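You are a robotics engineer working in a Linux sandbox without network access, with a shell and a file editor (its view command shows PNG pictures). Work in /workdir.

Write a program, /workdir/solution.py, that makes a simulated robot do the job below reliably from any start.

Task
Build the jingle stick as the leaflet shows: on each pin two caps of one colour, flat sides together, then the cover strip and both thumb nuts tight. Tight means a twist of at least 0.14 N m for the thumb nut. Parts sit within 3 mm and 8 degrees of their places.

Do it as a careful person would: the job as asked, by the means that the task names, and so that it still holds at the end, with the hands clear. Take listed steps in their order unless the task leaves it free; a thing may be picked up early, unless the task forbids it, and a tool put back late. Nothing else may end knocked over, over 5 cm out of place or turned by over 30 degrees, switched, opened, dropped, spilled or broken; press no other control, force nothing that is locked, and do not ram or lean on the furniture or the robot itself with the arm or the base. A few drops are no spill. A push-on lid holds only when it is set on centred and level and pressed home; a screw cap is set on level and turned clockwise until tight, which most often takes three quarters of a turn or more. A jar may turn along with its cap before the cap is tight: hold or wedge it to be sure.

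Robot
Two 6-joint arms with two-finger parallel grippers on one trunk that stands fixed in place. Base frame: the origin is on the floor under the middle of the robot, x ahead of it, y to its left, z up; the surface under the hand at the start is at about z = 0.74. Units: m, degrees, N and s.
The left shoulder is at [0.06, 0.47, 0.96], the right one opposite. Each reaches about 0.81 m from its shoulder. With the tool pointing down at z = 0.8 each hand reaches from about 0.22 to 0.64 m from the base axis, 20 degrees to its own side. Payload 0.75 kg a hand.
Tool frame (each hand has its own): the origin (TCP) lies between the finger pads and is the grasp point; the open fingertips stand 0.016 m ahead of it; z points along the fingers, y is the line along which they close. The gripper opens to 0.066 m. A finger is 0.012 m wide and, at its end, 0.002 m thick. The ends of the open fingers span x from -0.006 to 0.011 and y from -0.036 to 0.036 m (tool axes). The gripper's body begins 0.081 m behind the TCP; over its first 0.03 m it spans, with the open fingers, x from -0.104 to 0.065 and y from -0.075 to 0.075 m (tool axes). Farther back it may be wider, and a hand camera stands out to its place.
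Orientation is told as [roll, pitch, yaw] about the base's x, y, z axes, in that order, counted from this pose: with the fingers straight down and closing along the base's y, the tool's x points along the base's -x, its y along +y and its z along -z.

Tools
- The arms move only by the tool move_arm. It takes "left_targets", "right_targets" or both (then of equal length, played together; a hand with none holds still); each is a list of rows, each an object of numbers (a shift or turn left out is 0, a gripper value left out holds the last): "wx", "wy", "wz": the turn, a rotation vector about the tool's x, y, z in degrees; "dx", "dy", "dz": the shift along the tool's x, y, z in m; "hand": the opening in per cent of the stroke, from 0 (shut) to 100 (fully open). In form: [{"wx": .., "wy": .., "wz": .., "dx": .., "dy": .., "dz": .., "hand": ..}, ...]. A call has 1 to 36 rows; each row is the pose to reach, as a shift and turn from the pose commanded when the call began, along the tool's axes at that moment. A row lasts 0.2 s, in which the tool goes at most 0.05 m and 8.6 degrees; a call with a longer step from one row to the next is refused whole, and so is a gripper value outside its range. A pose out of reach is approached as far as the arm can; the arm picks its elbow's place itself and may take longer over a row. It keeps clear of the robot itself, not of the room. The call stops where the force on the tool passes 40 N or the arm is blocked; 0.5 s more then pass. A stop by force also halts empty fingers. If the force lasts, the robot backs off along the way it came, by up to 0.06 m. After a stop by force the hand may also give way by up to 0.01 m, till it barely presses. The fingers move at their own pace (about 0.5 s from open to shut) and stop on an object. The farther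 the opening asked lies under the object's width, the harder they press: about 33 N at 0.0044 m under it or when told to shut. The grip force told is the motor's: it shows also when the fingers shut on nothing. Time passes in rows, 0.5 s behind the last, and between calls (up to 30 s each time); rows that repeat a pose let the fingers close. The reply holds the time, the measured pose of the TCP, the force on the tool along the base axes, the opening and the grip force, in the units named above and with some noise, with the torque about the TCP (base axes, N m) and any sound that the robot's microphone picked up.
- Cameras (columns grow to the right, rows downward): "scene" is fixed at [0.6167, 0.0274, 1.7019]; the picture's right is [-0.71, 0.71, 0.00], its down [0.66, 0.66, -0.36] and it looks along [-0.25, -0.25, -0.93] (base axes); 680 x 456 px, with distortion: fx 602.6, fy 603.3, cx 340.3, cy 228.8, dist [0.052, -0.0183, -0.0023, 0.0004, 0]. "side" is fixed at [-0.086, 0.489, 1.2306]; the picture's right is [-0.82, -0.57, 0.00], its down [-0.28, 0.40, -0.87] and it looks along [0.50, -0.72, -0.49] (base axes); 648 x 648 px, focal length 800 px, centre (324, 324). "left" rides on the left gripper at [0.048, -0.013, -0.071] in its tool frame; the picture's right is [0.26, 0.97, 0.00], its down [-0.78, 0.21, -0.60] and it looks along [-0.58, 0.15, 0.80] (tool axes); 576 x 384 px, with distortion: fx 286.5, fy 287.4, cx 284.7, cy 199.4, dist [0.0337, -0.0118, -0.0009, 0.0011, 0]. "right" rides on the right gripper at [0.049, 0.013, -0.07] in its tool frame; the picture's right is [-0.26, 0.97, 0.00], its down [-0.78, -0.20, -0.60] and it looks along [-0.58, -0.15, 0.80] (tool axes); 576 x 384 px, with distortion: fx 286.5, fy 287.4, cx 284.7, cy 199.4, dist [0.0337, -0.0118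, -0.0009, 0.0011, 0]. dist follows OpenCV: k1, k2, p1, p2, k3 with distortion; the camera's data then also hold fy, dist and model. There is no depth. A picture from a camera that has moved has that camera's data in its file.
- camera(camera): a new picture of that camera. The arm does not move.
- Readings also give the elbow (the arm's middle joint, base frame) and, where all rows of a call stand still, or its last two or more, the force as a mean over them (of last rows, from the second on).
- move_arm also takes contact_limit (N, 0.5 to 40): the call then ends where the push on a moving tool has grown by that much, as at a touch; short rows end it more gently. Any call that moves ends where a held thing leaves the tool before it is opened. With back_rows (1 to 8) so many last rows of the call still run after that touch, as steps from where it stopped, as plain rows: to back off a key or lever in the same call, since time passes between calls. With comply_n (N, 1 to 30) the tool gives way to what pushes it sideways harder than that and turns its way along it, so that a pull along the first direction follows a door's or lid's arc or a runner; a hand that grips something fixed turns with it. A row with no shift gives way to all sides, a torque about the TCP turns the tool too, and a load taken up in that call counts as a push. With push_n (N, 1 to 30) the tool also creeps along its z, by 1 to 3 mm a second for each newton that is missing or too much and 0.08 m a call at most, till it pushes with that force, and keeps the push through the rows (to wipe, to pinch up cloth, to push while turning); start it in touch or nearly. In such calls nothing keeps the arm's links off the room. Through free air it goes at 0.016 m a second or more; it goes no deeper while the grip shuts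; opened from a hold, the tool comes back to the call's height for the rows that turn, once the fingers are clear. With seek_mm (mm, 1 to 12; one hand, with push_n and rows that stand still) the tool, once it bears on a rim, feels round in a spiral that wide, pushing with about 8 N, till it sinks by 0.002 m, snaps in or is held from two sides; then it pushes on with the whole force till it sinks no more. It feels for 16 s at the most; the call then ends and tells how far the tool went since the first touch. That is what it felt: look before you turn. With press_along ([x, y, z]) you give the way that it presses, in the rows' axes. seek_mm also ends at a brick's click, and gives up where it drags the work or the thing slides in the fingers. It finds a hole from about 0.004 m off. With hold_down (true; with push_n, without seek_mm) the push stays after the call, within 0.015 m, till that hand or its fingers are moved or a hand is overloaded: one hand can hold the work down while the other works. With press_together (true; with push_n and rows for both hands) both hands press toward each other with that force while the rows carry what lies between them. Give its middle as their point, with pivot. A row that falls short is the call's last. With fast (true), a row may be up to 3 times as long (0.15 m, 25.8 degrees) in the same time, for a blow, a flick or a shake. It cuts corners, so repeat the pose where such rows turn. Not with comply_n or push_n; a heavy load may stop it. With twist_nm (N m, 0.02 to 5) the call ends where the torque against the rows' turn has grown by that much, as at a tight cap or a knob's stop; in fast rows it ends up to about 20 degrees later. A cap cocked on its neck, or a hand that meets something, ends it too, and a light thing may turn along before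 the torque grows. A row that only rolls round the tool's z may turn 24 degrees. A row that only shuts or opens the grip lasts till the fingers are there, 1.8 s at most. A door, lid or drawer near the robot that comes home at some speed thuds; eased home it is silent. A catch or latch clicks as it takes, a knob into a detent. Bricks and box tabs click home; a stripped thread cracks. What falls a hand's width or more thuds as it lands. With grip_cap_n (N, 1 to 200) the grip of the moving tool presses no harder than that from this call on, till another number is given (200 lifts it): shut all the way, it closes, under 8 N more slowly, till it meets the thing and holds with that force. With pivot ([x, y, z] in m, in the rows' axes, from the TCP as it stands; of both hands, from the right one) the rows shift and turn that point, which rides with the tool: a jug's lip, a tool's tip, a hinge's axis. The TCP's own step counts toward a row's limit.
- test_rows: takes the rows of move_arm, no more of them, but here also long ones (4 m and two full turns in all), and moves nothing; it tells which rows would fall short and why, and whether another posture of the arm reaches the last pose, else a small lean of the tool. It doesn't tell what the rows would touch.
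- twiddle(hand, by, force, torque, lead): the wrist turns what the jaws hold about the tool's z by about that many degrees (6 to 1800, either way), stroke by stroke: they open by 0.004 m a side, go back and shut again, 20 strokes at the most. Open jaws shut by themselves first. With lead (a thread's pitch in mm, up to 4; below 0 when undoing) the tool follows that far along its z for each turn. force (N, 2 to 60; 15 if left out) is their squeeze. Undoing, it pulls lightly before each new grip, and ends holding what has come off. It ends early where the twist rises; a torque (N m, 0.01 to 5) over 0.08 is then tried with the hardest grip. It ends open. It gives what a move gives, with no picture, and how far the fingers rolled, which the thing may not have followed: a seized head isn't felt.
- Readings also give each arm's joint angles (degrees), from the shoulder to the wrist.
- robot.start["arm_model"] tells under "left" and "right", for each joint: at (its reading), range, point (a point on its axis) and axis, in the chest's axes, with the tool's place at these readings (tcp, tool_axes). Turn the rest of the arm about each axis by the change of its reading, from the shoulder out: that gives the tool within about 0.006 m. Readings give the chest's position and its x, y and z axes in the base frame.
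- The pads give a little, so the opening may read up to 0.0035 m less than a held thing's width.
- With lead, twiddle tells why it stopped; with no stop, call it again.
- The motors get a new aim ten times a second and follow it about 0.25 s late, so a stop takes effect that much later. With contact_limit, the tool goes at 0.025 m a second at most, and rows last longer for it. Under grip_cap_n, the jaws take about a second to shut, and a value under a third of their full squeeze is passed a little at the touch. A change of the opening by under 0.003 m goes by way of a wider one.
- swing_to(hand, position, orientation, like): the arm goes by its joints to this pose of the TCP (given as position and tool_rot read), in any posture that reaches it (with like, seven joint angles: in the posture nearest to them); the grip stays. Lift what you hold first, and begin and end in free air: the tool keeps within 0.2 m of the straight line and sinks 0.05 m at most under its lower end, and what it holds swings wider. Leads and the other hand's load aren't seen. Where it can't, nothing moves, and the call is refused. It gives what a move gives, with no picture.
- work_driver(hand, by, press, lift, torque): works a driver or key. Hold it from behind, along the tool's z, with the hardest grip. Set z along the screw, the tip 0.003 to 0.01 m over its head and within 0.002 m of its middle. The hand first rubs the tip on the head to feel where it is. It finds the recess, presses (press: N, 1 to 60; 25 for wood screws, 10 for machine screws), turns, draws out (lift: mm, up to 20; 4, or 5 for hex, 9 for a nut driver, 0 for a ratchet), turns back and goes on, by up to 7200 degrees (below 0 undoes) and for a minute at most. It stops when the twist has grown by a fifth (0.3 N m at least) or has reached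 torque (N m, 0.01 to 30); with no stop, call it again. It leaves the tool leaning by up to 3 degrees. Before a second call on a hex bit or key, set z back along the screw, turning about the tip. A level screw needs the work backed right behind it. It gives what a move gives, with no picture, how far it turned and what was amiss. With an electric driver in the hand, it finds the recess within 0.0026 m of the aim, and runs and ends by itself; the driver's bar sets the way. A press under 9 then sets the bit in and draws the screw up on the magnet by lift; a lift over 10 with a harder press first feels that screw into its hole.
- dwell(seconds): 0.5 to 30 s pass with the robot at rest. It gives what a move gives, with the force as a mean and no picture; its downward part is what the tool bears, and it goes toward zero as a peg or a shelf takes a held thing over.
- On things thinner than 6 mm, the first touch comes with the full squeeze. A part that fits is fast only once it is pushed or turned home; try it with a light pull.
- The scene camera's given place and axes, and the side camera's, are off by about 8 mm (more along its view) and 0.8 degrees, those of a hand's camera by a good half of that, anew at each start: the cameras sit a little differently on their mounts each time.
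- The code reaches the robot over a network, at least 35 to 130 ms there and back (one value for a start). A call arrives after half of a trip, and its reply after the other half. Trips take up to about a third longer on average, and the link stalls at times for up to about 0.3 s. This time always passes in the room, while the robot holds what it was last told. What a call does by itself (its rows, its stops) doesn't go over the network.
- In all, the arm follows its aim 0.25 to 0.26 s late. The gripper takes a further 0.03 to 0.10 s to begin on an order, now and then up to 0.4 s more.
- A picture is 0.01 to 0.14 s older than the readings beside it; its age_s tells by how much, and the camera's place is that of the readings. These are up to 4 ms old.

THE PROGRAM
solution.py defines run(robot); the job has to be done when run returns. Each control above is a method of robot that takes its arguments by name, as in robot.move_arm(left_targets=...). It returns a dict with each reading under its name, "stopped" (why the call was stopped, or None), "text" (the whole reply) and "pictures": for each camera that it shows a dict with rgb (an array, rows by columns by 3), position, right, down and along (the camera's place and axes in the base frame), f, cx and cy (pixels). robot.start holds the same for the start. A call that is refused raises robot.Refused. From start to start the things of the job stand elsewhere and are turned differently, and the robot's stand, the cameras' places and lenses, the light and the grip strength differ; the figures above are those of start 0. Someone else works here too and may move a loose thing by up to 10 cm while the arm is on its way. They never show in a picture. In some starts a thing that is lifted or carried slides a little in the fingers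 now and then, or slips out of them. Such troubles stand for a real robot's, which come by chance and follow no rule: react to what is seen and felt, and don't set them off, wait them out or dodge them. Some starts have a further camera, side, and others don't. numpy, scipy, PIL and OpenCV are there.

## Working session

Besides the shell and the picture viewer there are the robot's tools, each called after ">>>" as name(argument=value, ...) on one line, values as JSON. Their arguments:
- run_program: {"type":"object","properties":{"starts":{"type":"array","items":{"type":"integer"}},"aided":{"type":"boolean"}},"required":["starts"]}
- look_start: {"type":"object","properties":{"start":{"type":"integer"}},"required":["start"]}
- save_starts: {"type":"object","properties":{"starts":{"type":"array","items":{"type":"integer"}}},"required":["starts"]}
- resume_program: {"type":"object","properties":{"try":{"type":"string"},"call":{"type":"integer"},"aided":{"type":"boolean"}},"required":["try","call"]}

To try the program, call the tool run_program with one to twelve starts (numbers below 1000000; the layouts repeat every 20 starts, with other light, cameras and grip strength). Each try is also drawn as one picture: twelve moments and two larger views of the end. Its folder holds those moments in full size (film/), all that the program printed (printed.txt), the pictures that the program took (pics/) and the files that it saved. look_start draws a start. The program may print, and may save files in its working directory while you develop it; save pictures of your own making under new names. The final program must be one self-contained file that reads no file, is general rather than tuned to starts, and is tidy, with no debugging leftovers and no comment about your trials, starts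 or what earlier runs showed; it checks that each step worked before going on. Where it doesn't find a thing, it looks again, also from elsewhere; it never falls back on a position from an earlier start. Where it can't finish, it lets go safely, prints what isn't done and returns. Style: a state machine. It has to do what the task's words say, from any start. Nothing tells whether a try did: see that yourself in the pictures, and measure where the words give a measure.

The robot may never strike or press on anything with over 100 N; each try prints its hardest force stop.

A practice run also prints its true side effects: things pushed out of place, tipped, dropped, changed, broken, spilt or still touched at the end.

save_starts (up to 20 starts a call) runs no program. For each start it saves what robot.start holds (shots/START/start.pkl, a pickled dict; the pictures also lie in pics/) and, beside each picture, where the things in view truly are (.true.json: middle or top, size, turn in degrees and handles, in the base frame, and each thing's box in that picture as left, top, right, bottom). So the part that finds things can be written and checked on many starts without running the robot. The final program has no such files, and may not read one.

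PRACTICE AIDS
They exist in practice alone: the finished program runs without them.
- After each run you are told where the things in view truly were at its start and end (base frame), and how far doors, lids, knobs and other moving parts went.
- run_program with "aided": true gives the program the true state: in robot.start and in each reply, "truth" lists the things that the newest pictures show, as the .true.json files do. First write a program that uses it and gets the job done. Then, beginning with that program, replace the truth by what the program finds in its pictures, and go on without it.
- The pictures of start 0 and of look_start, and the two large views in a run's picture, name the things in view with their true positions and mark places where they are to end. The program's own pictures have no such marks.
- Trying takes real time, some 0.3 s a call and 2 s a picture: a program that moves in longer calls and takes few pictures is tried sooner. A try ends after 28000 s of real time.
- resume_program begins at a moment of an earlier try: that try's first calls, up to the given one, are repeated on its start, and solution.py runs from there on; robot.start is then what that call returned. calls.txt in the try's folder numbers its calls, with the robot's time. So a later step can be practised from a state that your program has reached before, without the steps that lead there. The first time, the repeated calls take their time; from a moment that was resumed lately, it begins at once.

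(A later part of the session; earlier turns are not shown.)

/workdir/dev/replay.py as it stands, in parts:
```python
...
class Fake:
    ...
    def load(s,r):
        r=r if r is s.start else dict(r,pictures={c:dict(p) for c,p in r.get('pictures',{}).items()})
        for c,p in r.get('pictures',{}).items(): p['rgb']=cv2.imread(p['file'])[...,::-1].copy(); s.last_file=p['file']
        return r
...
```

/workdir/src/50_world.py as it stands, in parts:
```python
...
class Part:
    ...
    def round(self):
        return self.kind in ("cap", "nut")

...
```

```bash
cd /workdir; cat src/40_calib.py src/50_world.py
```

```text
# ----------------------------------------------------------------------------------------------------------------------
# Calibration: the readings are off by degrees, so each arm is measured against marks that its camera sees
# ----------------------------------------------------------------------------------------------------------------------

def strength(view, colour):
    """How strongly coloured the pixels are; it dips where a cap has its hole."""
    return {"red": view.u, "green": -view.u, "blue": view.v - view.u, "yellow": view.u - view.v}[colour]


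def footprint(view, outline, z):
    """Middle, length and breadth of an outline laid onto the level z."""
    points = view.on_level(cv2.convexHull(outline)[:, 0], z)
    middle, sides, _ = cv2.minAreaRect((points[:, :2] / MM).astype(np.float32))
    return np.r_[np.array(middle) * MM, z], max(sides) * MM, min(sides) * MM


def on_work_surface(view, outline):
    """Whether a patch lies amid mat or wood, unlike the prints on the leaflet."""
    ground = np.maximum(view.score("mat") * (view.u < 0.045), view.score("wood"))
    return all(view.around(outline, ground, gap).mean() > 0.4 for gap in (4.0, 8.0))


def hole_in(view, colour, outline, radius):
    """The pixel place of the round pale spot of that radius (pixels) near the middle of a patch, or None."""
    x, y, w, h = cv2.boundingRect(outline)
    patch = strength(view, colour)[y:y + h, x:x + w]
    dip = cv2.GaussianBlur(patch, (0, 0), 1.3 * radius) - cv2.GaussianBlur(patch, (0, 0), 0.55 * radius)
    rows, columns = np.mgrid[:h, :w]
    dip[np.hypot(columns / w - 0.5, rows / h - 0.5) > 0.22] = 0
    row, column = np.unravel_index(dip.argmax(), dip.shape)
    distance = np.hypot(columns - column, rows - row)
    ring = (distance > 1.6 * radius) & (distance < 2.2 * radius)
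    if dip.max() < 0.04 or ring.sum() < 8:
        return None
    paleness = np.exp(-patch)
    low, high = np.median(paleness[ring]), paleness[row, column]
    weight = ramp(paleness, low + 0.35 * (high - low), low + 0.65 * (high - low) + 1e-6) * (distance < 2 * radius)
    if weight[ring].mean() > 0.04 or not 0.35 < weight.sum() / (np.pi * radius ** 2) < 1.7:
        return None
    return np.array([x, y]) + np.array([(weight * columns).sum(), (weight * rows).sum()]) / weight.sum()


def dot_centre(outline):
    """The middle of a round dot whose outline the pin may notch, or None."""
    hull = cv2.convexHull(outline)
    depth = np.array([cv2.pointPolygonTest(hull, (float(x), float(y)), True) for x, y in outline[:, 0]])
    smooth = outline[depth < 0.8]
    if len(smooth) < max(12, 0.45 * len(outline)):
        return None
    centre, axes, _ = cv2.fitEllipse(smooth)
    return np.array(centre) if abs(cv2.contourArea(hull) / (np.pi * axes[0] * axes[1] / 4) - 1) < 0.08 else None


def strip_holes(view):
    """The pixel places of small dark spots in wood."""
    level = view.level
    filled = cv2.morphologyEx(level, cv2.MORPH_CLOSE, cv2.getStructuringElement(cv2.MORPH_ELLIPSE, (23, 23)))
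    darkness = (filled - level) * view.free
    labels, _ = ndimage.label(darkness > 0.4)
    for index, box in enumerate(ndimage.find_objects(labels)):
        rows, columns = (slice(max(s.start - 2, 0), s.stop + 2) for s in box)
        part = labels[rows, columns] == index + 1
        if not 6 <= part.sum() <= 450:
            continue
        shade = 1 - np.exp(-darkness[rows, columns]) * 1.0
        weight = ramp(shade, 0.4 * shade[part].max(), 0.65 * shade[part].max()) * ndimage.binary_dilation(part)
        y, x = ndimage.center_of_mass(weight)
        uv = np.array([columns.start + x, rows.start + y])
        radius = np.sqrt(weight.sum() / np.pi)
        if max(part.shape) - 4 > 3.2 * radius + 1:
            continue
        ring = (uv + (1.4 * radius + 2.5) * np.array([heading(a)[:2] for a in np.arange(0, 6.2, 0.4)]))[None]
        u, v = sample(view.u, ring), sample(view.v, ring)
        if sample(view.free, ring).min() > 0.99 and u.min() > 0.08 and u.max() < 0.6 and (u + v).min() > -0.06:
            yield uv, radius


def find_marks(view):
    """Well defined points in a picture: (kind, pixel place, likely height, its spread)."""
    marks = []
    cap_z, dot_z, strip_z = MAT_Z + PEDESTAL + CAP_HEIGHT / 2, MAT_Z + PADDLE_TOP, MAT_Z + PEDESTAL + STRIP_HEIGHT
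    for colour in COLOURS:
        for outline, _ in view.blobs(colour):
            middle, long, broad = footprint(view, outline, cap_z)
            if length(middle - view.pose.p) > 0.5 or view.around(outline, view.free, 2.0).min() < 0.99:
                continue
            if 0.026 < broad and long < 0.046 and on_work_surface(view, outline):
                uv = hole_in(view, colour, outline, CAP_HOLE * view.scale(middle))
                if uv is not None:
                    marks.append((colour + " cap", uv, cap_z, 0.003))
            elif 0.0115 < broad and long < 0.0195 and view.around(outline, view.score("wood")).mean() > 0.6:
                uv = dot_centre(outline)
                if uv is not None:
                    marks.append((colour + " dot", uv, dot_z, 0.0002))
    for uv, radius in strip_holes(view):
        point = view.on_level(uv, strip_z)
        if length(point - view.pose.p) < 0.4 and 0.0015 < radius / view.scale(point) < 0.0045:
            marks.append(("strip hole", uv, strip_z, 0.0003))
    return marks


def finger_sightings(arm, views):
    """Edge points of the open fingers, which stand still in all of a hand's pictures, and their normals."""
    view = views[-1]
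    darkness = -np.mean([v.bright for v in views], axis=0)
    darkness = ramp(darkness, -85, -50) + darkness / 150
    points, along, inside = finger_edges(view.width)
    offset, eye = arm.calibration[15:].copy(), view.pose
    for reach in (30, 20, 10, 5, 3):
        view.pose = arm.nominal_mount.nudged(offset)
        uv, normal = view.normals(points, along, inside)
        t = np.arange(-reach, reach + 0.1, 0.5)
        profile = sample(darkness.astype(np.float32), uv[:, None] + normal[:, None] * t[:, None])
        if reach <= 5:
            profile = sample(-np.mean([v.bright for v in views], axis=0) / 60, uv[:, None] + normal[:, None] * t[:, None])
        fall = profile[:, :-2] - profile[:, 2:]
        near = np.abs(t[1:-1] - t[1:-1][fall.argmax(1)][:, None]) < 2
        weight = np.maximum(fall - 0.5 * fall.max(1, keepdims=True), 0) * near + 1e-9
        edge = uv + normal * (weight @ t[1:-1] / weight.sum(1))[:, None]
        good = (fall.max(1) > 0.08) & (edge > 3).all(1) & (edge < np.array(darkness.shape[::-1]) - 4).all(1)

        def residuals(x):
            seen = view.lens.pixels(arm.nominal_mount.nudged(x).local(points))
            return ((seen - edge) * normal).sum(1)[good] / max(0.5, reach / 6)

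        offset = solve(residuals, offset, arm.SPREAD[15:])[0]
    view.pose = eye
    arm.calibration[15:] = offset
    return points[good], edge[good], normal[good]


def gather_marks(views, tolerance):
    """Groups the sightings of one and the same mark: (place, height, spread, [(view, pixel place)])."""
    groups = []
    for view in views:
        for kind, uv, z, spread in view.marks:
            if kind == "strip hole" and tolerance > 0.015:
                continue
            point = view.on_level(uv, z)
            same = [g for g in groups if g["kind"] == kind and length(np.median(g["points"], 0) - point) < tolerance]
            if not same:
                same = [dict(kind=kind, z=z, spread=spread, points=[], seen=[])]
                groups += same
            same[0]["points"].append(point)
            same[0]["seen"].append((view, uv))
    return [g for g in groups if len({id(view) for view, _ in g["seen"]}) >= 2]


def calibrate(arms, views):
    """Adjusts the arms' calibrations and the marks' places together. Gives the marks and each arm's misses (pixels)."""
    arms = [arm for arm in arms if any(view.arm is arm for view in views)]
    own = [[view for view in views if view.arm is arm] for arm in arms]
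    fingers = [finger_sightings(arm, mine) for arm, mine in zip(arms, own)]
    size, groups, misses = len(Arm.SPREAD), [], {}
    for tolerance, noise in ((0.07, 6.0), (0.03, 1.5), (0.008, 0.5)):
        for view in views:
            view.refresh()
            view.marks = view.marks if tolerance == 0.03 else find_marks(view)
        groups = gather_marks(views, tolerance)
        if not groups:
            break
        places = np.array([np.r_[np.median(g["points"], 0)[:2], g["z"]] for g in groups])
        seen = [[(mine.index(view), k, *uv) for k, g in enumerate(groups) for view, uv in g["seen"] if view in mine]
                for mine in own]
        seen = [np.array(rows, float).reshape(-1, 4) for rows in seen]
        cameras = {}

        def pixel_misses(x, n):
            arm, c, rows = arms[n], x[n * size:(n + 1) * size], seen[n]
            key = n, c.tobytes()
            if key not in cameras:
                p, R, _ = arm.true_many(np.array([view.q for view in own[n]]), c)
                mount = arm.nominal_mount.nudged(c[15:])
                points, edge, normal = fingers[n]
                beside = ((own[n][0].lens.pixels(mount.local(points)) - edge) * normal).sum(1)
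                cameras[key] = p + R @ mount.p, R @ mount.R, beside
            p, R, beside = cameras[key]
            index = rows[:, 0].astype(int)
            points = x[len(arms) * size:].reshape(-1, 3)[rows[:, 1].astype(int)]
            return own[n][0].lens.pixels(np.einsum("nij,ni->nj", R[index], points - p[index])) - rows[:, 2:], beside

        def residuals(x):
            parts = [pixel_misses(x, n) for n in range(len(arms))]
            return np.concatenate([np.r_[marks.ravel() / noise, beside / 0.8] for marks, beside in parts])

        start = np.concatenate([arm.calibration for arm in arms] + [places.ravel()])
        centre = np.r_[np.zeros(len(arms) * size), places.ravel()]
        sigma = np.concatenate([Arm.SPREAD] * len(arms) + [[0.05, 0.05, g["spread"]] for g in groups])
        x = solve(residuals, start, sigma, 5, centre)[0]
        for n, arm in enumerate(arms):
            arm.calibration = x[n * size:(n + 1) * size].copy()
            misses[arm.side] = np.linalg.norm(pixel_misses(x, n)[0], axis=1)
        for g, place in zip(groups, x[len(arms) * size:].reshape(-1, 3)):
            g["place"] = place
    for view in views:
        view.refresh()
    return groups, misses




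# ----------------------------------------------------------------------------------------------------------------------
# What lies where
# ----------------------------------------------------------------------------------------------------------------------

FLIP = turn([np.pi, 0.0, 0.0])
LYING = (0.004, 0.004, 0.0008, 0.004, 0.004, 0.05)


class Part:
    """A loose part. Its pose is None while it is lost."""

    def __init__(self, kind, colour=None, pose=None):
        self.kind, self.colour, self.pose = kind, colour, pose
        self.seat = None
        self.tight = False
        self.setbacks = 0

    def __str__(self):
        return f"{self.colour} cap" if self.colour else self.kind

    @property
    def round(self):
        return self.kind in ("cap", "nut")

    @property
    def flat_up(self):
        return self.pose.R[2, 2] > 0

    @property
    def outlines(self):
        return {"nut": nut_outlines, "strip": strip_outlines, "cap": cap_outlines(self.colour)}[self.kind]

    def hull(self, pose, margin=0.0):
        """Points whose convex hull holds the part."""
        if self.kind == "strip":
            corners = [[x, y, z] for x in (-1, 1) for y in (-1, 1) for z in (-1, 1)]
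            return pose.at(corners * (np.r_[STRIP_HALF, STRIP_HEIGHT / 2] + margin) + UP * STRIP_HEIGHT / 2)
        radius, height = (CAP_RIM, CAP_HEIGHT) if self.kind == "cap" else (NUT_RADIUS, NUT_HEIGHT)
        return pose.at(np.concatenate([circle(radius + margin, s * UP * (height / 2 + margin), 16)[0] for s in (1, -1)]))

    def columns(self):
        """Upright cylinders (x, y, radius, top) that hold the part."""
        if self.round:
            radius = CAP_RIM if self.kind == "cap" else NUT_RADIUS + 0.001
            return [[*self.pose.p[:2], radius, self.hull(self.pose)[:, 2].max()]]
        if self.kind == "strip":
            posts = [(x, STRIP_HALF[1], STRIP_HEIGHT) for x in np.linspace(-0.116, 0.116, 30)]
        else:
            posts = [(x, HEAD_HALF, PADDLE_TOP) for x in np.linspace(-0.108, 0.11, 20)]
            posts += [(x, 0.0145, PADDLE_TOP) for x in np.linspace(0.12, 0.226, 12)]
            posts += [(x, 0.0012, PIN_TOP) for x in PIN_X.values()]
            posts += [(x, radius, top) for x in STUD_X for radius, top in ((0.008, POST_TOP), (0.002, STUD_TOP))]
        tops = self.pose.at([[x, 0, top] for x, _, top in posts])
        return [[x, y, post[1], z] for (x, y, z), post in zip(tops, posts)]


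def find_board(views):
    """The pose of the mat's middle: x points away from the robot."""
    pitch = 0.004
    xs, ys = np.meshgrid(np.arange(0.1, 0.72, pitch), np.arange(-0.8, 0.8, pitch), indexing="ij")
    ground = np.stack([xs, ys, np.full_like(xs, MAT_Z)], -1)
    grey, count = np.zeros(xs.shape), np.zeros(xs.shape)
    for view in views:
        uv = view.pixels(ground)
        shown = sample(view.free, uv) * (view.pose.local(ground)[..., 2] > 0.05) * (xs > PLATFORM_X)
        grey += shown * sample((2 * view.score("mat") * ramp(view.bright, 35, 55) - 1).astype(np.float32), uv)
        count += shown
    votes = (grey / np.maximum(count, 1)).astype(np.float32)
    size = tuple(int(round(2 * half / pitch)) for half in BOARD_HALF)
    best = None
    for degrees in np.arange(-15, 15.1, 0.75):
        warp = cv2.getRotationMatrix2D((xs.shape[1] / 2, xs.shape[0] / 2), degrees, 1.0)
        inner = cv2.boxFilter(cv2.warpAffine(votes, warp, xs.shape[::-1]), -1, size, borderType=cv2.BORDER_CONSTANT)
        _, value, _, at = cv2.minMaxLoc(inner)
        if best is None or value > best[0]:
            best = value, degrees, cv2.invertAffineTransform(warp) @ [at[0] - 0.5, at[1] - 0.5, 1]
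    value, degrees, (column, row) = best
    return Pose([0.1 + row * pitch, -0.8 + column * pitch, MAT_Z], yawed(-np.radians(degrees))) if value > 0.2 else None


def ground_z(board, point):
    return MAT_Z if (np.abs(board.local(point)[:2]) < BOARD_HALF[::-1]).all() else TABLE_Z


def glimpses(view, part):
    """Places where a patch in the picture may be a round part like this one."""
    low, high = (0.017, 0.052) if part.kind == "cap" else (0.0075, 0.036)
    for outline, _ in view.blobs(part.colour or "brass"):
        middle, long, broad = footprint(view, outline, MAT_Z + 0.007)
        if low < broad and 1.5 * low < long < high and length(middle - view.pose.p) < 0.6:
            if view.around(outline, view.free, 1.0).mean() > 0.7 and on_work_surface(view, outline):
                yield middle


def fit_round(part, place, views, search=0.005):
    """The best fit of a round part near a place, trying each way that it may lie."""
    level = [np.eye(3), FLIP] if part.kind == "cap" else [np.eye(3)]
    spread = (0.006, 0.006, 0.006, 0.05, 0.05, 0)
    fits = [Fit(part.outlines, Pose(place, R), views, spread, search) for R in level]
    best = min(fits, key=lambda fit: fit.cost)
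    if best.support() < 0.8:
        leans = (0.6, 1.57) if part.kind == "nut" else (0.5, 2.64)
        axes = [turn(lean * heading(a)) @ UP for lean in leans for a in np.arange(0, 6.2, np.pi / 3)]
        spread = (0.006, 0.006, 0.006, 0.3, 0.3, 0.3)
        other = min((Fit(part.outlines, Pose(place, frame_along(axis)), views, spread, search) for axis in axes),
                    key=lambda fit: fit.cost)
        best = other if other.cost < 0.8 * best.cost else best
    return best


def hand_points(width):
    """Points on the fingers and on the gripper's body, in tool axes."""
    points = []
    for d in (0, 4, 8, 13, 19, 27, 37, 50):
        for x in np.linspace(-2 - 0.36 * d, 8.5 + 0.21 * d, 3):
            points += [[x, s * (width / MM / 2 + y), 16 - d] for y in (0, 2.3 + 0.42 * d) for s in (1, -1)]
    points += [[x, y, z] for x in (-104, -20, 65) for y in (-75, 0, 75) for z in (-81, -150)]
    points += [[x, y, -60] for x in (35, 72) for y in (-35, 35)]
    return np.array(points) * MM


def paddle_guesses(view):
    """Poses that would put the paddle's handle or two of its dots where the picture shows such patches."""
    for outline, _ in view.blobs("red"):
        points = view.on_level(cv2.convexHull(outline)[:, 0], MAT_Z + 0.008)
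        centre, sides, degrees = cv2.minAreaRect((points[:, :2] / MM).astype(np.float32))
        if 95 < max(sides) < 140 and 20 < min(sides) < 50:
            for yaw in np.radians(degrees + 90 * (sides[1] > sides[0]) + np.array([0, 180])):
                yield Pose(np.r_[np.array(centre) * MM, MAT_Z] - heading(yaw) * (NECK + HANDLE_END) / 2, yawed(yaw))
    dots = [(PIN_X[kind[:-4]], view.on_level(uv, z)) for kind, uv, z, _ in find_marks(view) if kind.endswith(" dot")]
    for (x, a), (next_x, b) in zip(dots, dots[1:]):
        if next_x > x and abs(length(b - a) - (next_x - x)) < 0.005:
            yaw = np.arctan2(*(b - a)[1::-1])
            yield Pose(a - heading(yaw) * x - UP * PADDLE_TOP, yawed(yaw))


def strip_guesses(view):
    """Poses that would put two neighbouring holes of the strip where the picture shows dark spots."""
    spots = [view.on_level(uv, MAT_Z + PEDESTAL + STRIP_HEIGHT) for uv, _ in strip_holes(view)]
    pairs = [(a, b) for i, a in enumerate(spots) for b in spots[:i] if 0.037 < length(b - a) < 0.05]
    for a, b in sorted(pairs, key=lambda pair: length(pair[0] - view.pose.p))[:3]:
        yaw = np.arctan2(*(b - a)[1::-1])
        for x in (-0.087, -0.044, 0.0, 0.044, 0.087):
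            yield Pose((a + b) / 2 - heading(yaw) * x - UP * STRIP_HEIGHT, yawed(yaw))


def showing(views, points, count):
    """The views that show most of the points, the nearest first."""
    scores = [view.sees(points).mean() ** 3 / length(view.pose.p - points.mean(0)) for view in views]
    return [views[i] for i in np.argsort(scores)[::-1][:count] if views[i].sees(points).mean() > 0.45]
```

```bash
cd /workdir; cat src/60_job.py dev/rec.py
```

```text
# ----------------------------------------------------------------------------------------------------------------------
# The job
# ----------------------------------------------------------------------------------------------------------------------

class Seat:
    """A place on the paddle, and the part that sits there."""

    def __init__(self, name, kind, x, z, colour=None, flat_up=None):
        self.name, self.kind, self.colour, self.flat_up = name, kind, colour, flat_up
        self.place = np.array([x, 0.0, z])
        self.part = None


def leaflet_steps():
    def cap(colour, lower):
        name = f"the {'lower' if lower else 'upper'} {colour} cap"
        return Seat(name, "cap", PIN_X[colour], PADDLE_TOP + CAP_HEIGHT * (0.5 if lower else 1.5), colour, lower)

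    caps = [cap("blue", True), cap("blue", False)] + [cap(c, lower) for lower in (True, False) for c in COLOURS[1:]]
    nuts = [Seat(f"the thumb nut at the {end}", "nut", x, POST_TOP + STRIP_HEIGHT + NUT_HEIGHT / 2)
            for end, x in zip(("head", "handle"), STUD_X)]
    return caps + [Seat("the cover strip", "strip", 0.0, POST_TOP)] + nuts


class Job:
    WIDE_LOOKS = ((0.32, 0.3, -12), (0.5, 0.3, 5), (0.48, 0.05, 20), (0.32, 0.02, -5))
    CLOSE_LOOKS = ((0, -12, 0.30), (55, -12, 0.24), (100, 0, 0.19), (20, 0, 0.16), (0, 22, 0.19), (-25, -20, 0.19),
                   (-60, -10, 0.22), (-100, 0, 0.19), (0, 10, 0.17))
    FLOOR = MAT_Z + 0.095
    OPENING = {"cap": 0.048, "nut": 0.038, "strip": 0.042, "paddle": 0.064}
    WIDTH = {"cap": 0.031, "nut": 0.020, "strip": 0.022, "paddle": 0.041}

    def __init__(self, robot):
        self.robot = robot
        self.arms = [Arm(robot, side) for side in SIDES]
        self.paddle, self.strip = Part("paddle"), Part("strip")
        self.loose = [Part("cap", colour) for colour in COLOURS for _ in range(2)] + [self.strip, Part("nut"), Part("nut")]
        self.seats = leaflet_steps()
        self.board, self.fixtures = None, []
        self.seat = self.part = self.arm = self.held = None

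    def run(self, state):
        while state:
            checkpoint(self, state.__name__)
            note("==", state.__name__, self.seat and self.seat.name)
            state = state()

    # Looking round

    def use(self, arm):
        """Makes way for one arm."""
        for other in self.arms:
            if other is not arm:
                other.park()
        return arm

    def sweep(self, arm):
        """Wide pictures of the arm's half of the table."""
        for x, y, tilt in self.WIDE_LOOKS:
            pose = arm.look_pose(np.array([x, y * arm.sign, MAT_Z]), 0.0, np.radians(tilt), 0.36)
            if arm.posture(pose) is not None:
                self.use(arm).travel(pose, TABLE_Z + 0.2, grip=STROKE)
                yield arm.look()

    def survey(self):
        views = [view for arm in self.arms for view in self.sweep(arm)]
        self.board = find_board(views)
        for arm in self.arms[::-1]:
            marks = np.array([mark["place"] for mark in calibrate(self.arms, views)[0]])
            marks = marks[np.argsort(np.linalg.norm(marks - arm.chain.shoulder, axis=1))]
            targets = [marks[:4].mean(0), marks[4:10].mean(0), marks[:8].mean(0)]
            for k, (spin, tilt, distance) in enumerate(self.CLOSE_LOOKS):
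                for target in (targets[k % 2], targets[2], targets[0]):
                    yaw = arm.bearing(target) + arm.sign * np.radians(spin)
                    pose = arm.look_pose(target, yaw, np.radians(tilt), distance)
                    if arm.posture(pose) is not None and self.clearance(pose, STROKE) > 0.02:
                        self.use(arm).travel(pose, self.FLOOR + 0.02)
                        views.append(arm.look())
                        break
        misses = calibrate(self.arms, views)[1]
        note("calibration", {side: (len(m), round(float(np.median(m)), 2)) for side, m in misses.items()})
        self.board = find_board(views)
        for part in [self.paddle] + self.loose:
            self.identify(part, views)
            note(part, part.pose and part.pose.p, part.pose and part.pose.R[:, 2], part.pose and part.pose.yaw)
        for part in self.loose:
            if part.pose and part.kind == "cap":
                self.fixtures.append([*part.pose.p[:2], 0.014, MAT_Z + PEDESTAL])
        self.fixtures += [[*self.strip.pose.at([x, y, 0])[:2], 0.008, MAT_Z + PEDESTAL]
                          for x in (-0.087, 0.087) for y in (-0.016, 0.0, 0.016)]
        return self.choose

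    def paddle_outlines(self):
        return paddle_outlines([s.colour for s in self.seats if s.kind == "cap" and s.flat_up and not s.part])

    def identify(self, part, views):
        """Finds a part in the views, apart from the others of its kind, and tells whether it did."""
        fits = []
        if part.round:
            taken = [other.pose.p for other in self.loose if other is not part and other.pose and other.round
                     and (other.colour or "yellow") == (part.colour or "yellow")]
            for place in [place for view in views for place in glimpses(view, part)]:
                if all(length((place - other)[:2]) > 0.016 for other in taken):
                    chosen = showing(views, part.hull(Pose(place), 0.003), 3)
                    taken.append(place)
                    fits += [fit_round(part, place, chosen)] if chosen else []
        else:
            outlines = strip_outlines if part is self.strip else self.paddle_outlines()
            for view in views:
                for guess in strip_guesses(view) if part is self.strip else paddle_guesses(view):
                    chosen = showing(views, guess.at([[x, 0, 0] for x in np.linspace(-0.12, 0.12, 13)]), 2)
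                    if chosen and not any(length(fit.pose.p - guess.p) < 0.01 for fit in fits):
                        fits.append(Fit(outlines, guess, chosen, (0.01, 0.01, 0.004, 0.002, 0.002, 0.1), 0.012))
        best = max(fits, key=lambda fit: fit.support(), default=None)
        part.pose = best.pose if best and best.support() > 0.55 else None
        return part.pose is not None

    # Room for the hand

    def clearance(self, tool, width, spare=()):
        """How far the hand stays from everything but the ground and the parts in spare."""
        points = tool.at(hand_points(width))
        columns = self.fixtures + [column for part in [self.paddle] + self.loose if part.pose and part not in spare
                                   for column in part.columns()]
        gaps = [np.maximum(points[:, 0] - PLATFORM_X, points[:, 2] - PLATFORM_TOP).min() - 0.005]
        if columns:
            columns = np.array(columns)
            apart = np.linalg.norm(points[:, None, :2] - columns[:, :2], axis=2) - columns[:, 2]
            gaps.append(np.maximum(apart, points[:, 2:] - columns[:, 3]).min())
        if self.board:
            x, y, z = self.board.local(points).T
            gaps.append(np.maximum.reduce([0.16 + 0.45 * z - x, np.abs(y) - 0.34, z - 0.28]).min())
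        return min(gaps)

    def stances(self, arm, part, target, held, width, margin=0.0):
        """Tool poses that put a part, held like this, at target or at a pose as good: (cost, pose), the best first."""
        spins = np.radians(np.arange(-180, 180, 15 if part.round else 180))
        bearing, found = arm.bearing(target.p), []
        for spin in spins:
            tool = target @ Pose(np.zeros(3), yawed(spin)) @ held.inverse()
            across = wrapped(np.arctan2(-tool.R[0, 1], tool.R[1, 1]) - bearing)
            slack = min(arm.slack(tool), arm.slack(tool.shifted(0.03 * UP)))
            if abs(across) < np.radians(135) and slack > margin:
                room = self.clearance(tool, width, (part,))
                found.append((0.3 * across ** 2 + max(0.0, 0.005 - room) / 0.002 + max(0.0, 0.03 - slack) / 0.04, tool))
        found.sort(key=lambda item: item[0])
        return next(([item] for item in found if arm.posture(item[1]) is not None), [])

    @staticmethod
    def upright(part):
        """The part's pose with its z axis up, as it is to be gripped."""
        return part.pose if part.pose.R[2, 2] >= 0 else Pose(part.pose.p, part.pose.R @ FLIP)

    @staticmethod
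    def hold(part, tilt):
        """Where an upright part sits in a tool that leans by tilt."""
        R = tool_attitude(0.0, tilt).T
        if part.kind == "cap":
            middle = CAP_HEIGHT / 2 - 0.0005 if part.flat_up else -0.001
        else:
            middle = {"nut": -0.0015, "strip": -STRIP_HEIGHT / 2, "paddle": -0.009}[part.kind]
        return Pose(np.array([0.0025, 0.0, 0.0118]) + R @ (UP * middle), R)

    def seat_pose(self, seat):
        return self.paddle.pose @ Pose(seat.place)

    def plan(self, part, target):
        """The arm and the lean of its tool that bring a part to target most easily, or None."""
        options = []
        for arm in self.arms:
            for tilt in np.radians([0, 8, 16, 22, 28]):
                held = self.hold(part, tilt)
                first = self.stances(arm, part, self.upright(part), held, self.OPENING[part.kind], 0.008)
                second = first and self.stances(arm, part, target, held, self.WIDTH[part.kind] + 0.008, 0.012)
                if second:
                    options.append((first[0][0] + second[0][0] + 4 * tilt, arm, tilt))
                    if options[-1][0] < 4 * tilt + 0.5:
                        break
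        return min(options, key=lambda option: option[0])[1:] if options else None

    # The steps

    def choose(self):
        self.seat = next((seat for seat in self.seats if not seat.part), None)
        if not self.seat:
            return self.finish
        for part in self.loose:
            fits = part.kind == self.seat.kind and part.colour == self.seat.colour and not part.seat and part.pose
            if fits and (part.kind != "cap" or part.flat_up == self.seat.flat_up):
                plan = self.plan(part, self.seat_pose(self.seat))
                if plan:
                    self.part, (self.arm, self.tilt) = part, plan
                    note("plan", self.arm.side, np.degrees(self.tilt))
                    return self.pick
        print("no way for", self.seat.name)
        return self.finish

    def measure(self, part, views):
        if part.round:
            fit = fit_round(part, part.pose.p, views)
        else:
            fit = Fit(strip_outlines, part.pose, views, (0.005, 0.005, 0.003, 0.01, 0.01, 0.05), 0.008)
        note("measure", part, fit.pose.p, "moved", (fit.pose.p - part.pose.p) / MM, fit.pose.R[:, 2], fit.support(), fit.cost)
        if fit.support() < 0.6:
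            raise Setback(f"the {part} is not where it was")
        part.pose = fit.pose
        if part.pose.lean < 0.1:
            axis = part.pose.R[:, 2] * np.sign(part.pose.R[2, 2])
            part.pose = Pose(part.pose.p, turn(np.cross(axis, UP)) @ part.pose.R)

    def pick(self):
        arm, part, opening = self.use(self.arm), self.part, self.OPENING[self.part.kind]

        def grasp():
            return self.stances(arm, part, self.upright(part), self.hold(part, self.tilt), opening)[0][1]

        tool = grasp()
        back = unit(tool.R[:, 0] * [1, 1, 0])
        arm.travel(tool.shifted(0.06 * UP + 0.03 * back), self.FLOOR, grip=opening)
        views = [arm.look()]
        self.measure(part, views)
        arm.line(grasp().shifted(0.022 * UP))
        views.append(arm.look())
        self.measure(part, views)
        tool = grasp()
        arm.settle(tool.shifted(0.012 * UP), 1.5 * MM, 2 * MM)
        arm.line(tool, 0.004)
        arm.settle(tool, 1.3 * MM, 1.0 * MM, 0.02, 3)
        note("grasp miss", tool.local(arm.tool.p) / MM)
        arm.grip(0.0)
        self.held = arm.tool.inverse() @ part.pose
        note("width", arm.width)
        arm.line(arm.tool.shifted(0.04 * UP), 0.006)
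        self.look_in_hand()
        return {"cap": self.place_cap, "strip": self.place_strip, "nut": self.place_nut}[part.kind]

    def look_in_hand(self):
        view = self.arm.look()
        spread = (0.004, 0.002, 0.004, 0.05, 0.2, 0.05)
        fit = Fit(self.part.outlines, self.held, [view], spread, 0.004, [view.tool])
        note("in hand", fit.pose.p / MM, "slid", (fit.pose.p - self.held.p) / MM, np.degrees(turn_of(fit.pose.R @ self.held.R.T)), fit.met[0], fit.shown[0], self.arm.width)
        self.held = fit.pose
        view.hide(self.part.hull(view.tool @ self.held, 0.002))
        return view

    def follow_paddle(self, view):
        for seat in self.seats:
            if seat.part:
                view.hide(seat.part.hull(self.paddle.pose @ seat.part.offset, 0.002))
        fit = Fit(self.paddle_outlines(), self.paddle.pose, [view], (0.004, 0.004, 0.001, 0.003, 0.003, 0.03), 0.006)
        note("paddle moved", self.paddle.pose.local(fit.pose.p) / MM, np.degrees(fit.pose.yaw - self.paddle.pose.yaw), fit.met[0], fit.shown[0], fit.error[:3] / MM)
        self.paddle.pose = Pose(fit.pose.p, yawed(fit.pose.yaw))
        for seat in self.seats:
            if seat.part:
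                seat.part.pose = self.paddle.pose @ seat.part.offset

    def over_seat(self, height, near=None):
        """The tool pose that holds the part at a height over its seat; of those the one nearest to near."""
        part, target = self.part, self.seat_pose(self.seat)
        held = self.held
        if part.kind == "cap":
            held = held if (self.arm.tool @ held).R[2, 2] > 0 else held @ Pose(np.zeros(3), FLIP)
        if near is None:
            tool = self.stances(self.arm, part, target, held, self.WIDTH[part.kind] + 0.008)[0][1]
        else:
            spin = (near @ held).yaw - target.yaw
            spin = spin if part.round else np.pi * np.round(spin / np.pi)
            tool = target @ Pose(np.zeros(3), yawed(spin)) @ held.inverse()
        return tool.shifted(height * UP)

    def seated(self, pose):
        self.seat.part, self.part.seat = self.part, self.seat
        self.part.pose, self.part.offset = pose, self.paddle.pose.inverse() @ pose
        self.held = None

    def place_cap(self):
        arm, part, seat = self.arm, self.part, self.seat
        clear = PIN_TOP - seat.place[2] + CAP_HEIGHT / 2
        arm.travel(self.over_seat(clear + 0.016), self.FLOOR)
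        self.follow_paddle(self.look_in_hand())
        arm.line(self.over_seat(clear + 0.006, arm.tool), 0.004)
        self.follow_paddle(self.look_in_hand())
        above = self.over_seat(clear + 0.003 - CAP_HEIGHT * seat.flat_up * 0.5, arm.tool)
        arm.settle(above, 0.9 * MM, 1.5 * MM)
        note("above miss", (arm.tool.p - above.p) / MM)
        down = self.over_seat(0.0065 if seat.flat_up else 0.003, arm.tool)
        arm.line(down, 0.003)
        note("down miss", (arm.tool.p - down.p) / MM)
        self.look_in_hand()
        arm.grip(self.WIDTH["cap"] + 0.008)
        arm.line(arm.tool.shifted(0.04 * UP), 0.006)
        view = arm.look()
        target = self.seat_pose(seat) @ Pose(np.zeros(3), np.eye(3) if seat.flat_up else FLIP)
        fit = Fit(part.outlines, target, [view], (0.003, 0.003, 0.002, 0.1, 0.1, 0), 0.005)
        note("seated", target.local(fit.pose.p) / MM, np.degrees(fit.pose.lean), fit.met[0], fit.shown[0])
        self.seated(fit.pose)
        self.follow_paddle(view)
        return self.choose

    def place_strip(self):
        return self.finish

    def place_nut(self):
        return self.finish

    def finish(self):
        return None


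def run(robot):
    job = Job(robot)
    job.run(job.survey)


# ---- dev recorder
import pickle as _pickle, time as _time, traceback as _tb, os as _os, sys as _sys
_real_run = run
_RESUME = None
class _Rec:
    def __init__(s, robot):
        s._r = robot; s.start = robot.start; s.Refused = robot.Refused; s.log = []
    def __getattr__(s, name):
        def call(**k):
            try:
                r = getattr(s._r, name)(**k)
            except s.Refused as e:
                s.log.append((name, k, {'refused': str(e)})); raise
            c = dict(r); c['pictures'] = {n: {a: b for a, b in p.items() if a != 'rgb'} for n, p in r.get('pictures', {}).items()}
            s.log.append((name, k, c))
            if r.get('stopped'): note('STOPPED', name, r['stopped'])
            return r
        return call
class _P(_pickle.Pickler):
    def persistent_id(s, o):
        if isinstance(o, type) and globals().get(o.__name__) is o and o.__module__ == Pose.__module__: return o.__name__
        if o is _REC[0]: return 'robot'
class _U(_pickle.Unpickler):
    def persistent_load(s, k): return _REC[0] if k == 'robot' else globals()[k]
_REC = [None]; _BASE = [0]
def checkpoint(job, state):
    if not hasattr(_REC[0], '_r'): return
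    _os.makedirs('cp', exist_ok=True)
    _P(open('cp/%d.pkl' % (len(_REC[0].log) + _BASE[0]), 'wb')).dump((job, state))
def run(robot):
    rec = _REC[0] = _Rec(robot)
    try:
        if _RESUME:
            _BASE[0] = _RESUME[1]
            job, state = _U(open('/workdir/runs/%s/cp/%d.pkl' % _RESUME[:2], 'rb')).load()
            job.run(getattr(job, _RESUME[2] or state))
        else:
            _real_run(rec)
    finally:
        st = dict(robot.start); st['pictures'] = {n: {a: b for a, b in p.items() if a != 'rgb'} for n, p in st.get('pictures', {}).items()}
        _pickle.dump((st, rec.log), open('log.pkl', 'wb'))
        open('resume.txt', 'w').write(repr(_RESUME))
        open('trace.txt', 'w').write('\n'.join(_TRACE) + '\n')
_TRACE = []
def _fmt(x):
    if isinstance(x, np.ndarray): return '[' + ' '.join(_fmt(float(v)) for v in x.ravel()) + ']'
    if isinstance(x, float): return ('%.4f' if abs(x) < 1 and _fmt.fine else '%.2f' if abs(x) < 10 else '%.1f') % x if x != int(x) else '%d' % x
    return str(x)
def note(*a):
    out = []
    for x in a:
        _fmt.fine = isinstance(x, (float, np.ndarray)) and np.abs(x).max() < 0.9 and (np.ndim(x) == 0 or 0.7 < np.ravel(x)[-1] and np.size(x) == 3)
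        out.append(_fmt(x))
    n = getattr(_REC[0], 'i', None) if not hasattr(_REC[0], '_r') else len(_REC[0].log)
    _TRACE.append('%d ' % ((n or 0) + _BASE[0]) + ' '.join(out))
```

```bash
cd /workdir; cat dev/load.py dev/x_strip.py dev/x_nut.py dev/t2.py dev/replay.py dev/mont.py; ls shots | head -30; ls shots/0 shots/0/pics
```

```text
import sys,json; sys.path.insert(0,'/workdir/dev')
from replay import *
G=lib(); globals().update(G)
def survey(run):
    """All hand views of a run, calibrated."""
    f=Fake(run); arms={s:Arm(f,s) for s in SIDES}; views=[]
    for n,k,r in f.log:
        if n=='camera':
            if k['camera'] in SIDES:
                r=f.load(r); a=arms[k['camera']]; v=View(r['pictures'][a.side],a.cast,a); v.raw=r['pictures'][a.side]['rgb']; v.file=f.last_file; views.append(v)
        elif 'refused' not in r:
            for a in arms.values(): a.take(r)
    return f,arms,views
def zoom(view,centre,half,k,curves=(),img=None):
    c=view.pixels(np.array(centre)); h=int(half*view.scale(np.array(centre))); n=k
    s=n/(2*h+1); xs,ys=np.meshgrid((np.arange(n)+.5)/s-h-.5+c[0],(np.arange(n)+.5)/s-h-.5+c[1])
    im=cv2.remap(view.raw if img is None else img,xs.astype(np.float32),ys.astype(np.float32),cv2.INTER_CUBIC)
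    for pts in curves:
        uv=(view.pixels(pts)-c+h+.5)*s-.5
        for p in uv:
            if np.abs(p).max()<1e4: cv2.circle(im,tuple(np.round(p*16).astype(int)),10,(255,0,255),-1,cv2.LINE_AA,4)
    return im
def ring(c,r,n=24):
    a=np.arange(n)*2*np.pi/n; return np.array(c)+r*np.stack([np.cos(a),np.sin(a),0*a],1)
def sheet(ims,cols,out):
    while len(ims)%cols: ims.append(ims[0]*0)
    cv2.imwrite(out,np.vstack([np.hstack(ims[i:i+cols]) for i in range(0,len(ims),cols)])[...,::-1])
import pickle as _pk
class _U(_pk.Unpickler):
    def persistent_load(s,k): return None if k=='robot' else G[k]
G['checkpoint']=lambda *a:None
def job_at(run,call):
    return _U(open(f'/workdir/runs/{run}/cp/{call}.pkl','rb')).load()[0]
def view_at(run,call,job):
    """The view taken by call number `call` of a run."""
    f=Fake('/workdir/runs/'+run); base=eval(open(f'/workdir/runs/{run}/resume.txt').read()); base=base[1] if base else 0
    arms={a.side:a for a in job.arms}
    for n,k,r in f.log[:call-base]:
        if n!='camera' and 'refused' not in r:
            for a in job.arms: a.take(r)
    n,k,r=f.log[call-base-1]; assert n=='camera',n
    r=f.load(r); a=arms[k['camera']]; v=View(r['pictures'][a.side],a.cast,a); v.raw=r['pictures'][a.side]['rgb']; v.file=f.last_file
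    return v
def overlay(view,fits=(),s=2,gain=1.0,frame=None):
    im=cv2.resize(np.clip(view.raw*gain,0,255).astype(np.uint8),None,fx=s,fy=s,interpolation=cv2.INTER_CUBIC)
    cs,_=cv2.findContours(cv2.resize((view.free>0.5).astype(np.uint8),None,fx=s,fy=s,interpolation=0),cv2.RETR_LIST,cv2.CHAIN_APPROX_NONE)
    cv2.drawContours(im,cs,-1,(0,255,255),1)
    for F in fits:
        e=F.sightings[-1]; uv=view.pixels(((frame@F.pose) if frame else F.pose).at(e['points']))
        for p,ok,sh,m,n in zip(uv,e['found'],e['shown'],e['miss'],e['noise']):
            if sh: cv2.circle(im,tuple(np.round(((p+.5)*s-.5)*16).astype(int)),18,(0,255,0) if ok and abs(m)<2.5*n else (255,0,255),-1,cv2.LINE_AA,4)
    return im
def save(im,f='/workdir/v/a.png'): cv2.imwrite(f,im[...,::-1])


def _x(self):
    self.seats = self.seats[8:]
    return self.choose
Job.x = _x
def _place_strip(self):
    arm = self.arm
    clear = STUD_TOP - POST_TOP
    arm.travel(self.over_seat(clear + 0.014), self.FLOOR - 0.02)
    self.follow_paddle(self.look_in_hand())
    for off in ((0, 0), (0, 1.5), (1.5, 0), (0, 2.5), (0, 0)):
        arm.line(self.over_seat(clear + 0.004, arm.tool), 0.004)
        self.follow_paddle(self.look_in_hand())
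        shift = self.paddle.pose.R @ np.array([*off, 0]) * MM
        above = self.over_seat(clear + 0.0015, arm.tool)
        arm.settle(above.shifted(shift), 0.5 * MM, 1.0 * MM, 0.005, 12)
        rel = lambda: self.seat_pose(self.seat).inverse() @ arm.tool @ self.held
        note('--- offset', off, 'above', rel().p / MM, np.degrees(turn_of(rel().R)))
        for h in (clear - 0.003, clear - 0.008):
            arm.line(self.over_seat(h, arm.tool).shifted(shift), 0.002)
            note('down', h / MM, rel().p / MM, np.degrees(turn_of(rel().R)), arm.force)
        self.follow_paddle(self.look_in_hand())
    arm.line(self.over_seat(0.0, arm.tool), 0.002)
    self.follow_paddle(self.look_in_hand())
    arm.grip(0.034)
    arm.line(arm.tool.shifted(0.05 * UP), 0.006)
    self.seated(self.seat_pose(self.seat))
    self.follow_paddle(arm.look())
    return self.choose
Job.place_strip = _place_strip


def _x3(self):
    arm = self.arm
    arm.take(self.robot.dwell(seconds=0.5)); arm.reset_aim()
    def truth():
        r = self.robot.camera(camera=arm.side)
        return [(t['centre'], t['yaw']) for t in r.get('truth', []) if ('nut' in t['name'] and t['centre'][2] > 0.78) or 'paddle' in t['name']]
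    extra = lambda r: [l for l in r['text'].split('\n') if not l.startswith(('left', 'right', 'chest'))]
    R = tool_attitude(np.arctan2(-arm.tool.R[0, 1], arm.tool.R[1, 1]))
    arm.settle(Pose([0.4011, 0.1213, 0.7924 + 0.0155], R), 0.6 * MM, 0.7 * MM, 0.015)
    arm.grip(0.0, grip_cap_n=200)
    note(truth(), arm.width)
    p0, q0 = arm.tool, arm.q[5]
    r = arm.send([{'wz': 0.0}] * 6, push_n=26)
    note('press', (arm.tool.p - p0.p) / MM, arm.force, arm.torque, extra(r))
    for k in range(18):
        r = arm.roll(np.radians(80 if k < 2 else 10), 0.1, push_n=26)
        note('rolled', np.degrees(q0 - arm.q[5]), (arm.tool.p - p0.p) / MM, arm.force, arm.torque, arm.width, extra(r), truth())
    return self.finish
Job.x3 = _x3
from load import *
import time
G['checkpoint']=lambda *a:None; G['note']=lambda *a:print(*a)
f,arms,views=survey(sys.argv[1]); calibrate(list(arms.values()),views)
job=Job(f); job.arms=list(arms.values()); job.board=find_board(views)
for part in [job.paddle]+job.loose:
    t=time.time(); job.identify(part,views); print(part,part.pose and (part.pose.p*1e3,part.pose.R[:,2],np.degrees(part.pose.yaw)),'%.1f'%(time.time()-t))
for seat in job.seats:
    for part in job.loose:
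        if part.pose and part.kind==seat.kind and part.colour==seat.colour and (part.kind!='cap' or part.flat_up==seat.flat_up):
            t=time.time(); p=job.plan(part,job.seat_pose(seat)); print(seat.name,p and (p[0].side,np.degrees(p[1])),'%.1f'%(time.time()-t))
import pickle,glob,os,sys
import numpy as np, cv2
np.set_printoptions(precision=2,suppress=True,linewidth=200)
class End(BaseException): pass
class Fake:
    class Refused(Exception): pass
    def __init__(s,run):
        s.run=run; s.start,s.log=pickle.load(open(run+'/log.pkl','rb')); s.i=0
        s.files={}
        for f in sorted(glob.glob(run+'/pics/*.png'),key=lambda f:int(os.path.basename(f).split('_')[0])):
            n,c=os.path.basename(f)[:-4].split('_'); s.files.setdefault(c,[]).append(f)
        cnt={c:0 for c in s.files}
        for r in [s.start]+[l[2] for l in s.log]:
            for c,p in r.get('pictures',{}).items():
                p['file']=s.files[c][cnt[c]] if cnt[c]<len(s.files[c]) else None; cnt[c]+=1
        s.load(s.start)
    def load(s,r):
        r=r if r is s.start else dict(r,pictures={c:dict(p) for c,p in r.get('pictures',{}).items()})
        for c,p in r.get('pictures',{}).items(): p['rgb']=cv2.imread(p['file'])[...,::-1].copy(); s.last_file=p['file']
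        return r
    def __getattr__(s,name):
        def call(**k):
            if s.i>=len(s.log): raise End('log ends')
            n,kk,r=s.log[s.i]
            if n!=name or kk.get('camera')!=k.get('camera') or [a for a in kk if 'targets' in a]!=[a for a in k if 'targets' in a]: raise End(f'diverges at {s.i}: logged {n} {list(kk)} now {name} {list(k)}')
            s.i+=1
            if 'refused' in r: raise s.Refused(r['refused'])
            return s.load(r)
        return call
def lib(upto='9'):
    g={'note':lambda *a:None}
    src=''.join(open(f).read() for f in sorted(glob.glob('/workdir/src/*.py')) if os.path.basename(f)[0]<=upto)
    open('/tmp/lib.py','w').write(src); exec(compile(src,'/tmp/lib.py','exec'),g); return g
import sys
from PIL import Image, ImageDraw
def mont(files,out,cols=3,scale=1.0,crop=None):
    ims=[Image.open(f).convert('RGB') for f in files]
    if crop: ims=[i.crop(crop) for i in ims]
    ims=[i.resize((int(i.width*scale),int(i.height*scale)),Image.LANCZOS) for i in ims]
    w=max(i.width for i in ims); h=max(i.height for i in ims)
    W=Image.new('RGB',(w*min(cols,len(ims)),h*((len(ims)+cols-1)//cols)))
    for j,i in enumerate(ims):
        ImageDraw.Draw(i).text((3,3),files[j].split('/')[-1],fill=(255,0,255))
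        W.paste(i,((j%cols)*w,(j//cols)*h))
    W.save(out)
if __name__=='__main__':
    out=sys.argv[1]; cols=int(sys.argv[2]); scale=float(sys.argv[3]); fs=sys.argv[4:]; crop=None
    if fs[0].startswith('crop='): crop=tuple(map(int,fs[0][5:].split(','))); fs=fs[1:]
    mont(fs,out,cols,scale,crop)
0
1
10
11
12
13
14
15
16
17
18
19
2
3
4
5
6
7
8
9
shots/0:
pics
start.pkl

shots/0/pics:
000_left.json
000_left.png
000_left.true.json
000_right.json
000_right.png
000_right.true.json
000_scene.json
000_scene.png
000_scene.true.json
000_side.json
000_side.png
000_side.true.json
```

View /workdir/start0/pics/000_scene.png

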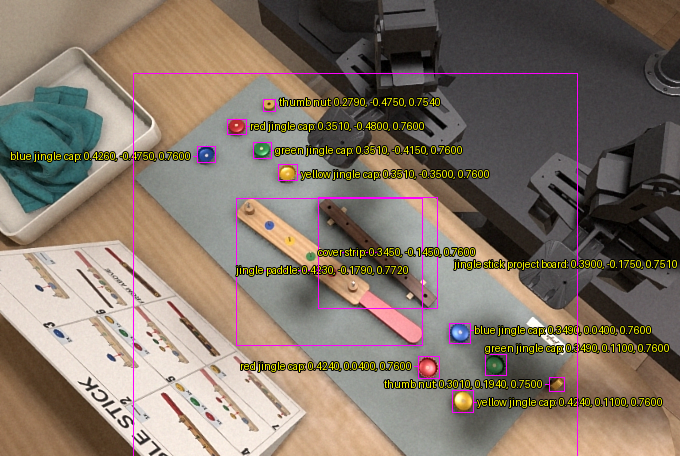

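```bash
cd /workdir; cat shots/0/pics/000_scene.true.json | head -c 1500; echo; python3 - <<'E'
import json,glob,numpy as np
for s in range(20):
    T={}
    for f in glob.glob(f'shots/{s}/pics/*.true.json'):
        d=json.load(open(f)); d=d if isinstance(d,list) else d.get('things',d)
        for t in d:
            T[(t['name'],tuple(np.round(t.get('centre',t.get('top',[0,0,0])),3)))]=t
    def g(n): return [t for k,t in T.items() if n in k[0]]
    f=lambda t:'(%.3f %.3f y%d)'%(t['centre'][0],t['centre'][1],t['yaw'])
    print(s,'B',*map(f,g('board')),'P',*map(f,g('paddle')),'S',*map(f,g('strip')),'N',*['(%.3f %.3f %.3f)'%tuple(t['centre']) for t in g('nut')])
E
```

```text
{"time_s": 0.0, "things": [{"name": "jingle paddle", "centre": [0.423, -0.179, 0.772], "size": [0.366, 0.042, 0.046], "yaw": 97.0, "tilt": 0, "foot_top_z": [0.749, 0.794], "box": [236, 198, 422, 345]}, {"name": "blue jingle cap", "centre": [0.349, 0.04, 0.76], "size": [0.032, 0.032, 0.006], "yaw": 90.0, "tilt": 180, "foot_top_z": [0.757, 0.763], "box": [449, 323, 470, 343]}, {"name": "blue jingle cap", "centre": [0.426, -0.475, 0.76], "size": [0.032, 0.032, 0.006], "yaw": 90.0, "tilt": 0, "foot_top_z": [0.757, 0.763], "box": [197, 146, 215, 162]}, {"name": "yellow jingle cap", "centre": [0.424, 0.11, 0.76], "size": [0.032, 0.032, 0.006], "yaw": 90.0, "tilt": 180, "foot_top_z": [0.757, 0.763], "box": [452, 390, 473, 412]}, {"name": "yellow jingle cap", "centre": [0.351, -0.35, 0.76], "size": [0.032, 0.032, 0.006], "yaw": 90.0, "tilt": 0, "foot_top_z": [0.757, 0.763], "box": [278, 164, 297, 180]}, {"name": "green jingle cap", "centre": [0.351, -0.415, 0.76], "size": [0.032, 0.032, 0.006], "yaw": 90.0, "tilt": 180, "foot_top_z": [0.757, 0.763], "box": [253, 142, 271, 158]}, {"name": "green jingle cap",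 "centre": [0.349, 0.11, 0.76], "size": [0.032, 0.032, 0.006], "yaw": 90.0, "tilt": 0, "foot_top_z": [0.757, 0.763], "box": [485, 354, 506, 375]}, {"name": "red jingle cap", "centre": [0.351, -0.48, 0.76], "size": [0.032, 0.032, 0.006], "yaw": 90.0, "tilt": 180, "foot_top_z": [0.757, 0.763], "box": [227, 119, 246, 134]}, {"name": "red jingle cap", "centre": [0.424, 0.04, 0.76], "si
0 B (0.390 -0.175 y-90) P (0.423 -0.179 y97) S (0.345 -0.145 y-90) N (0.301 0.194 0.750) (0.279 -0.475 0.754)
1 B (0.390 -0.174 y-91) P (0.434 -0.201 y-91) S (0.345 -0.143 y-91) N (0.507 -0.069 0.754) (0.488 -0.318 0.754)
2 B (0.404 -0.175 y-91) P (0.455 -0.188 y101) S (0.359 -0.144 y-91) N (0.495 0.020 0.754) (0.291 -0.433 0.754)
3 B (0.341 -0.012 y-93) P (0.385 -0.041 y-93) S (0.298 0.020 y-93) N (0.462 0.089 0.754) (0.291 -0.411 0.745)
4 B (0.355 -0.225 y-90) P (0.465 -0.226 y-99) S (0.310 -0.195 y-90) N (0.349 -0.125 0.754) (0.494 -0.519 0.754)
5 B (0.446 -0.165 y-90) P (0.491 -0.192 y-90) S (0.401 -0.135 y-90) N (0.543 -0.032 0.754) (0.468 -0.518 0.754)
6 B (0.403 -0.177 y-89) P (0.512 0.026 y-92) S (0.358 -0.147 y-89) N (0.293 -0.014 0.754) (0.290 -0.189 0.754)
7 B (0.381 -0.176 y-92) P (0.426 -0.205 y-92) S (0.337 -0.145 y-92) N (0.482 0.008 0.754) (0.361 -0.525 0.754)
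8 B (0.405 -0.075 y-90) P (0.519 -0.080 y-87) S (0.360 -0.045 y-90) N (0.324 0.292 0.750) (0.320 -0.165 0.754)
9 B (0.386 -0.025 y-90) P (0.431 -0.052 y-90) S (0.341 0.005 y-90) N (0.534 0.251 0.754) (0.283 -0.161 0.754)
10 B (0.380 -0.176 y-92) P (0.424 -0.204 y-92) S (0.336 -0.145 y-92) N (0.267 -0.137 0.754) (0.521 -0.237 0.754)
11 B (0.387 -0.171 y-89) P (0.432 -0.197 y-89) S (0.342 -0.141 y-89) N (0.269 0.038 0.754) (0.569 -0.467 0.745)
12 B (0.383 -0.166 y-87) P (0.429 -0.191 y-87) S (0.336 -0.138 y-87) N (0.530 -0.157 0.754) (0.408 -0.563 0.745)
13 B (0.339 -0.012 y-91) P (0.384 -0.040 y-91) S (0.295 0.019 y-91) N (0.565 0.329 0.745) (0.376 -0.254 0.754)
14 B (0.397 -0.227 y-89) P (0.443 -0.253 y-89) S (0.352 -0.197 y-89) N (0.516 0.089 0.754) (0.486 -0.195 0.754)
15 B (0.372 -0.017 y-91) P (0.417 -0.045 y-91) S (0.328 0.014 y-91) N (0.468 0.067 0.754) (0.455 -0.259 0.754)
16 B (0.405 -0.175 y-90) P (0.468 -0.213 y87) S (0.360 -0.145 y-90) N (0.406 -0.185 0.754) (0.304 -0.184 0.754)
17 B (0.346 -0.112 y-89) P (0.392 -0.138 y-89) S (0.301 -0.083 y-89) N (0.456 0.065 0.754) (0.263 -0.143 0.754)
18 B (0.355 -0.025 y-90) P (0.400 -0.052 y-90) S (0.310 0.005 y-90) N (0.333 0.349 0.745) (0.465 -0.176 0.754)
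19 B (0.391 -0.168 y-90) P (0.436 -0.195 y-90) S (0.347 -0.138 y-90) N (0.287 0.161 0.754) (0.504 -0.180 0.754)
```

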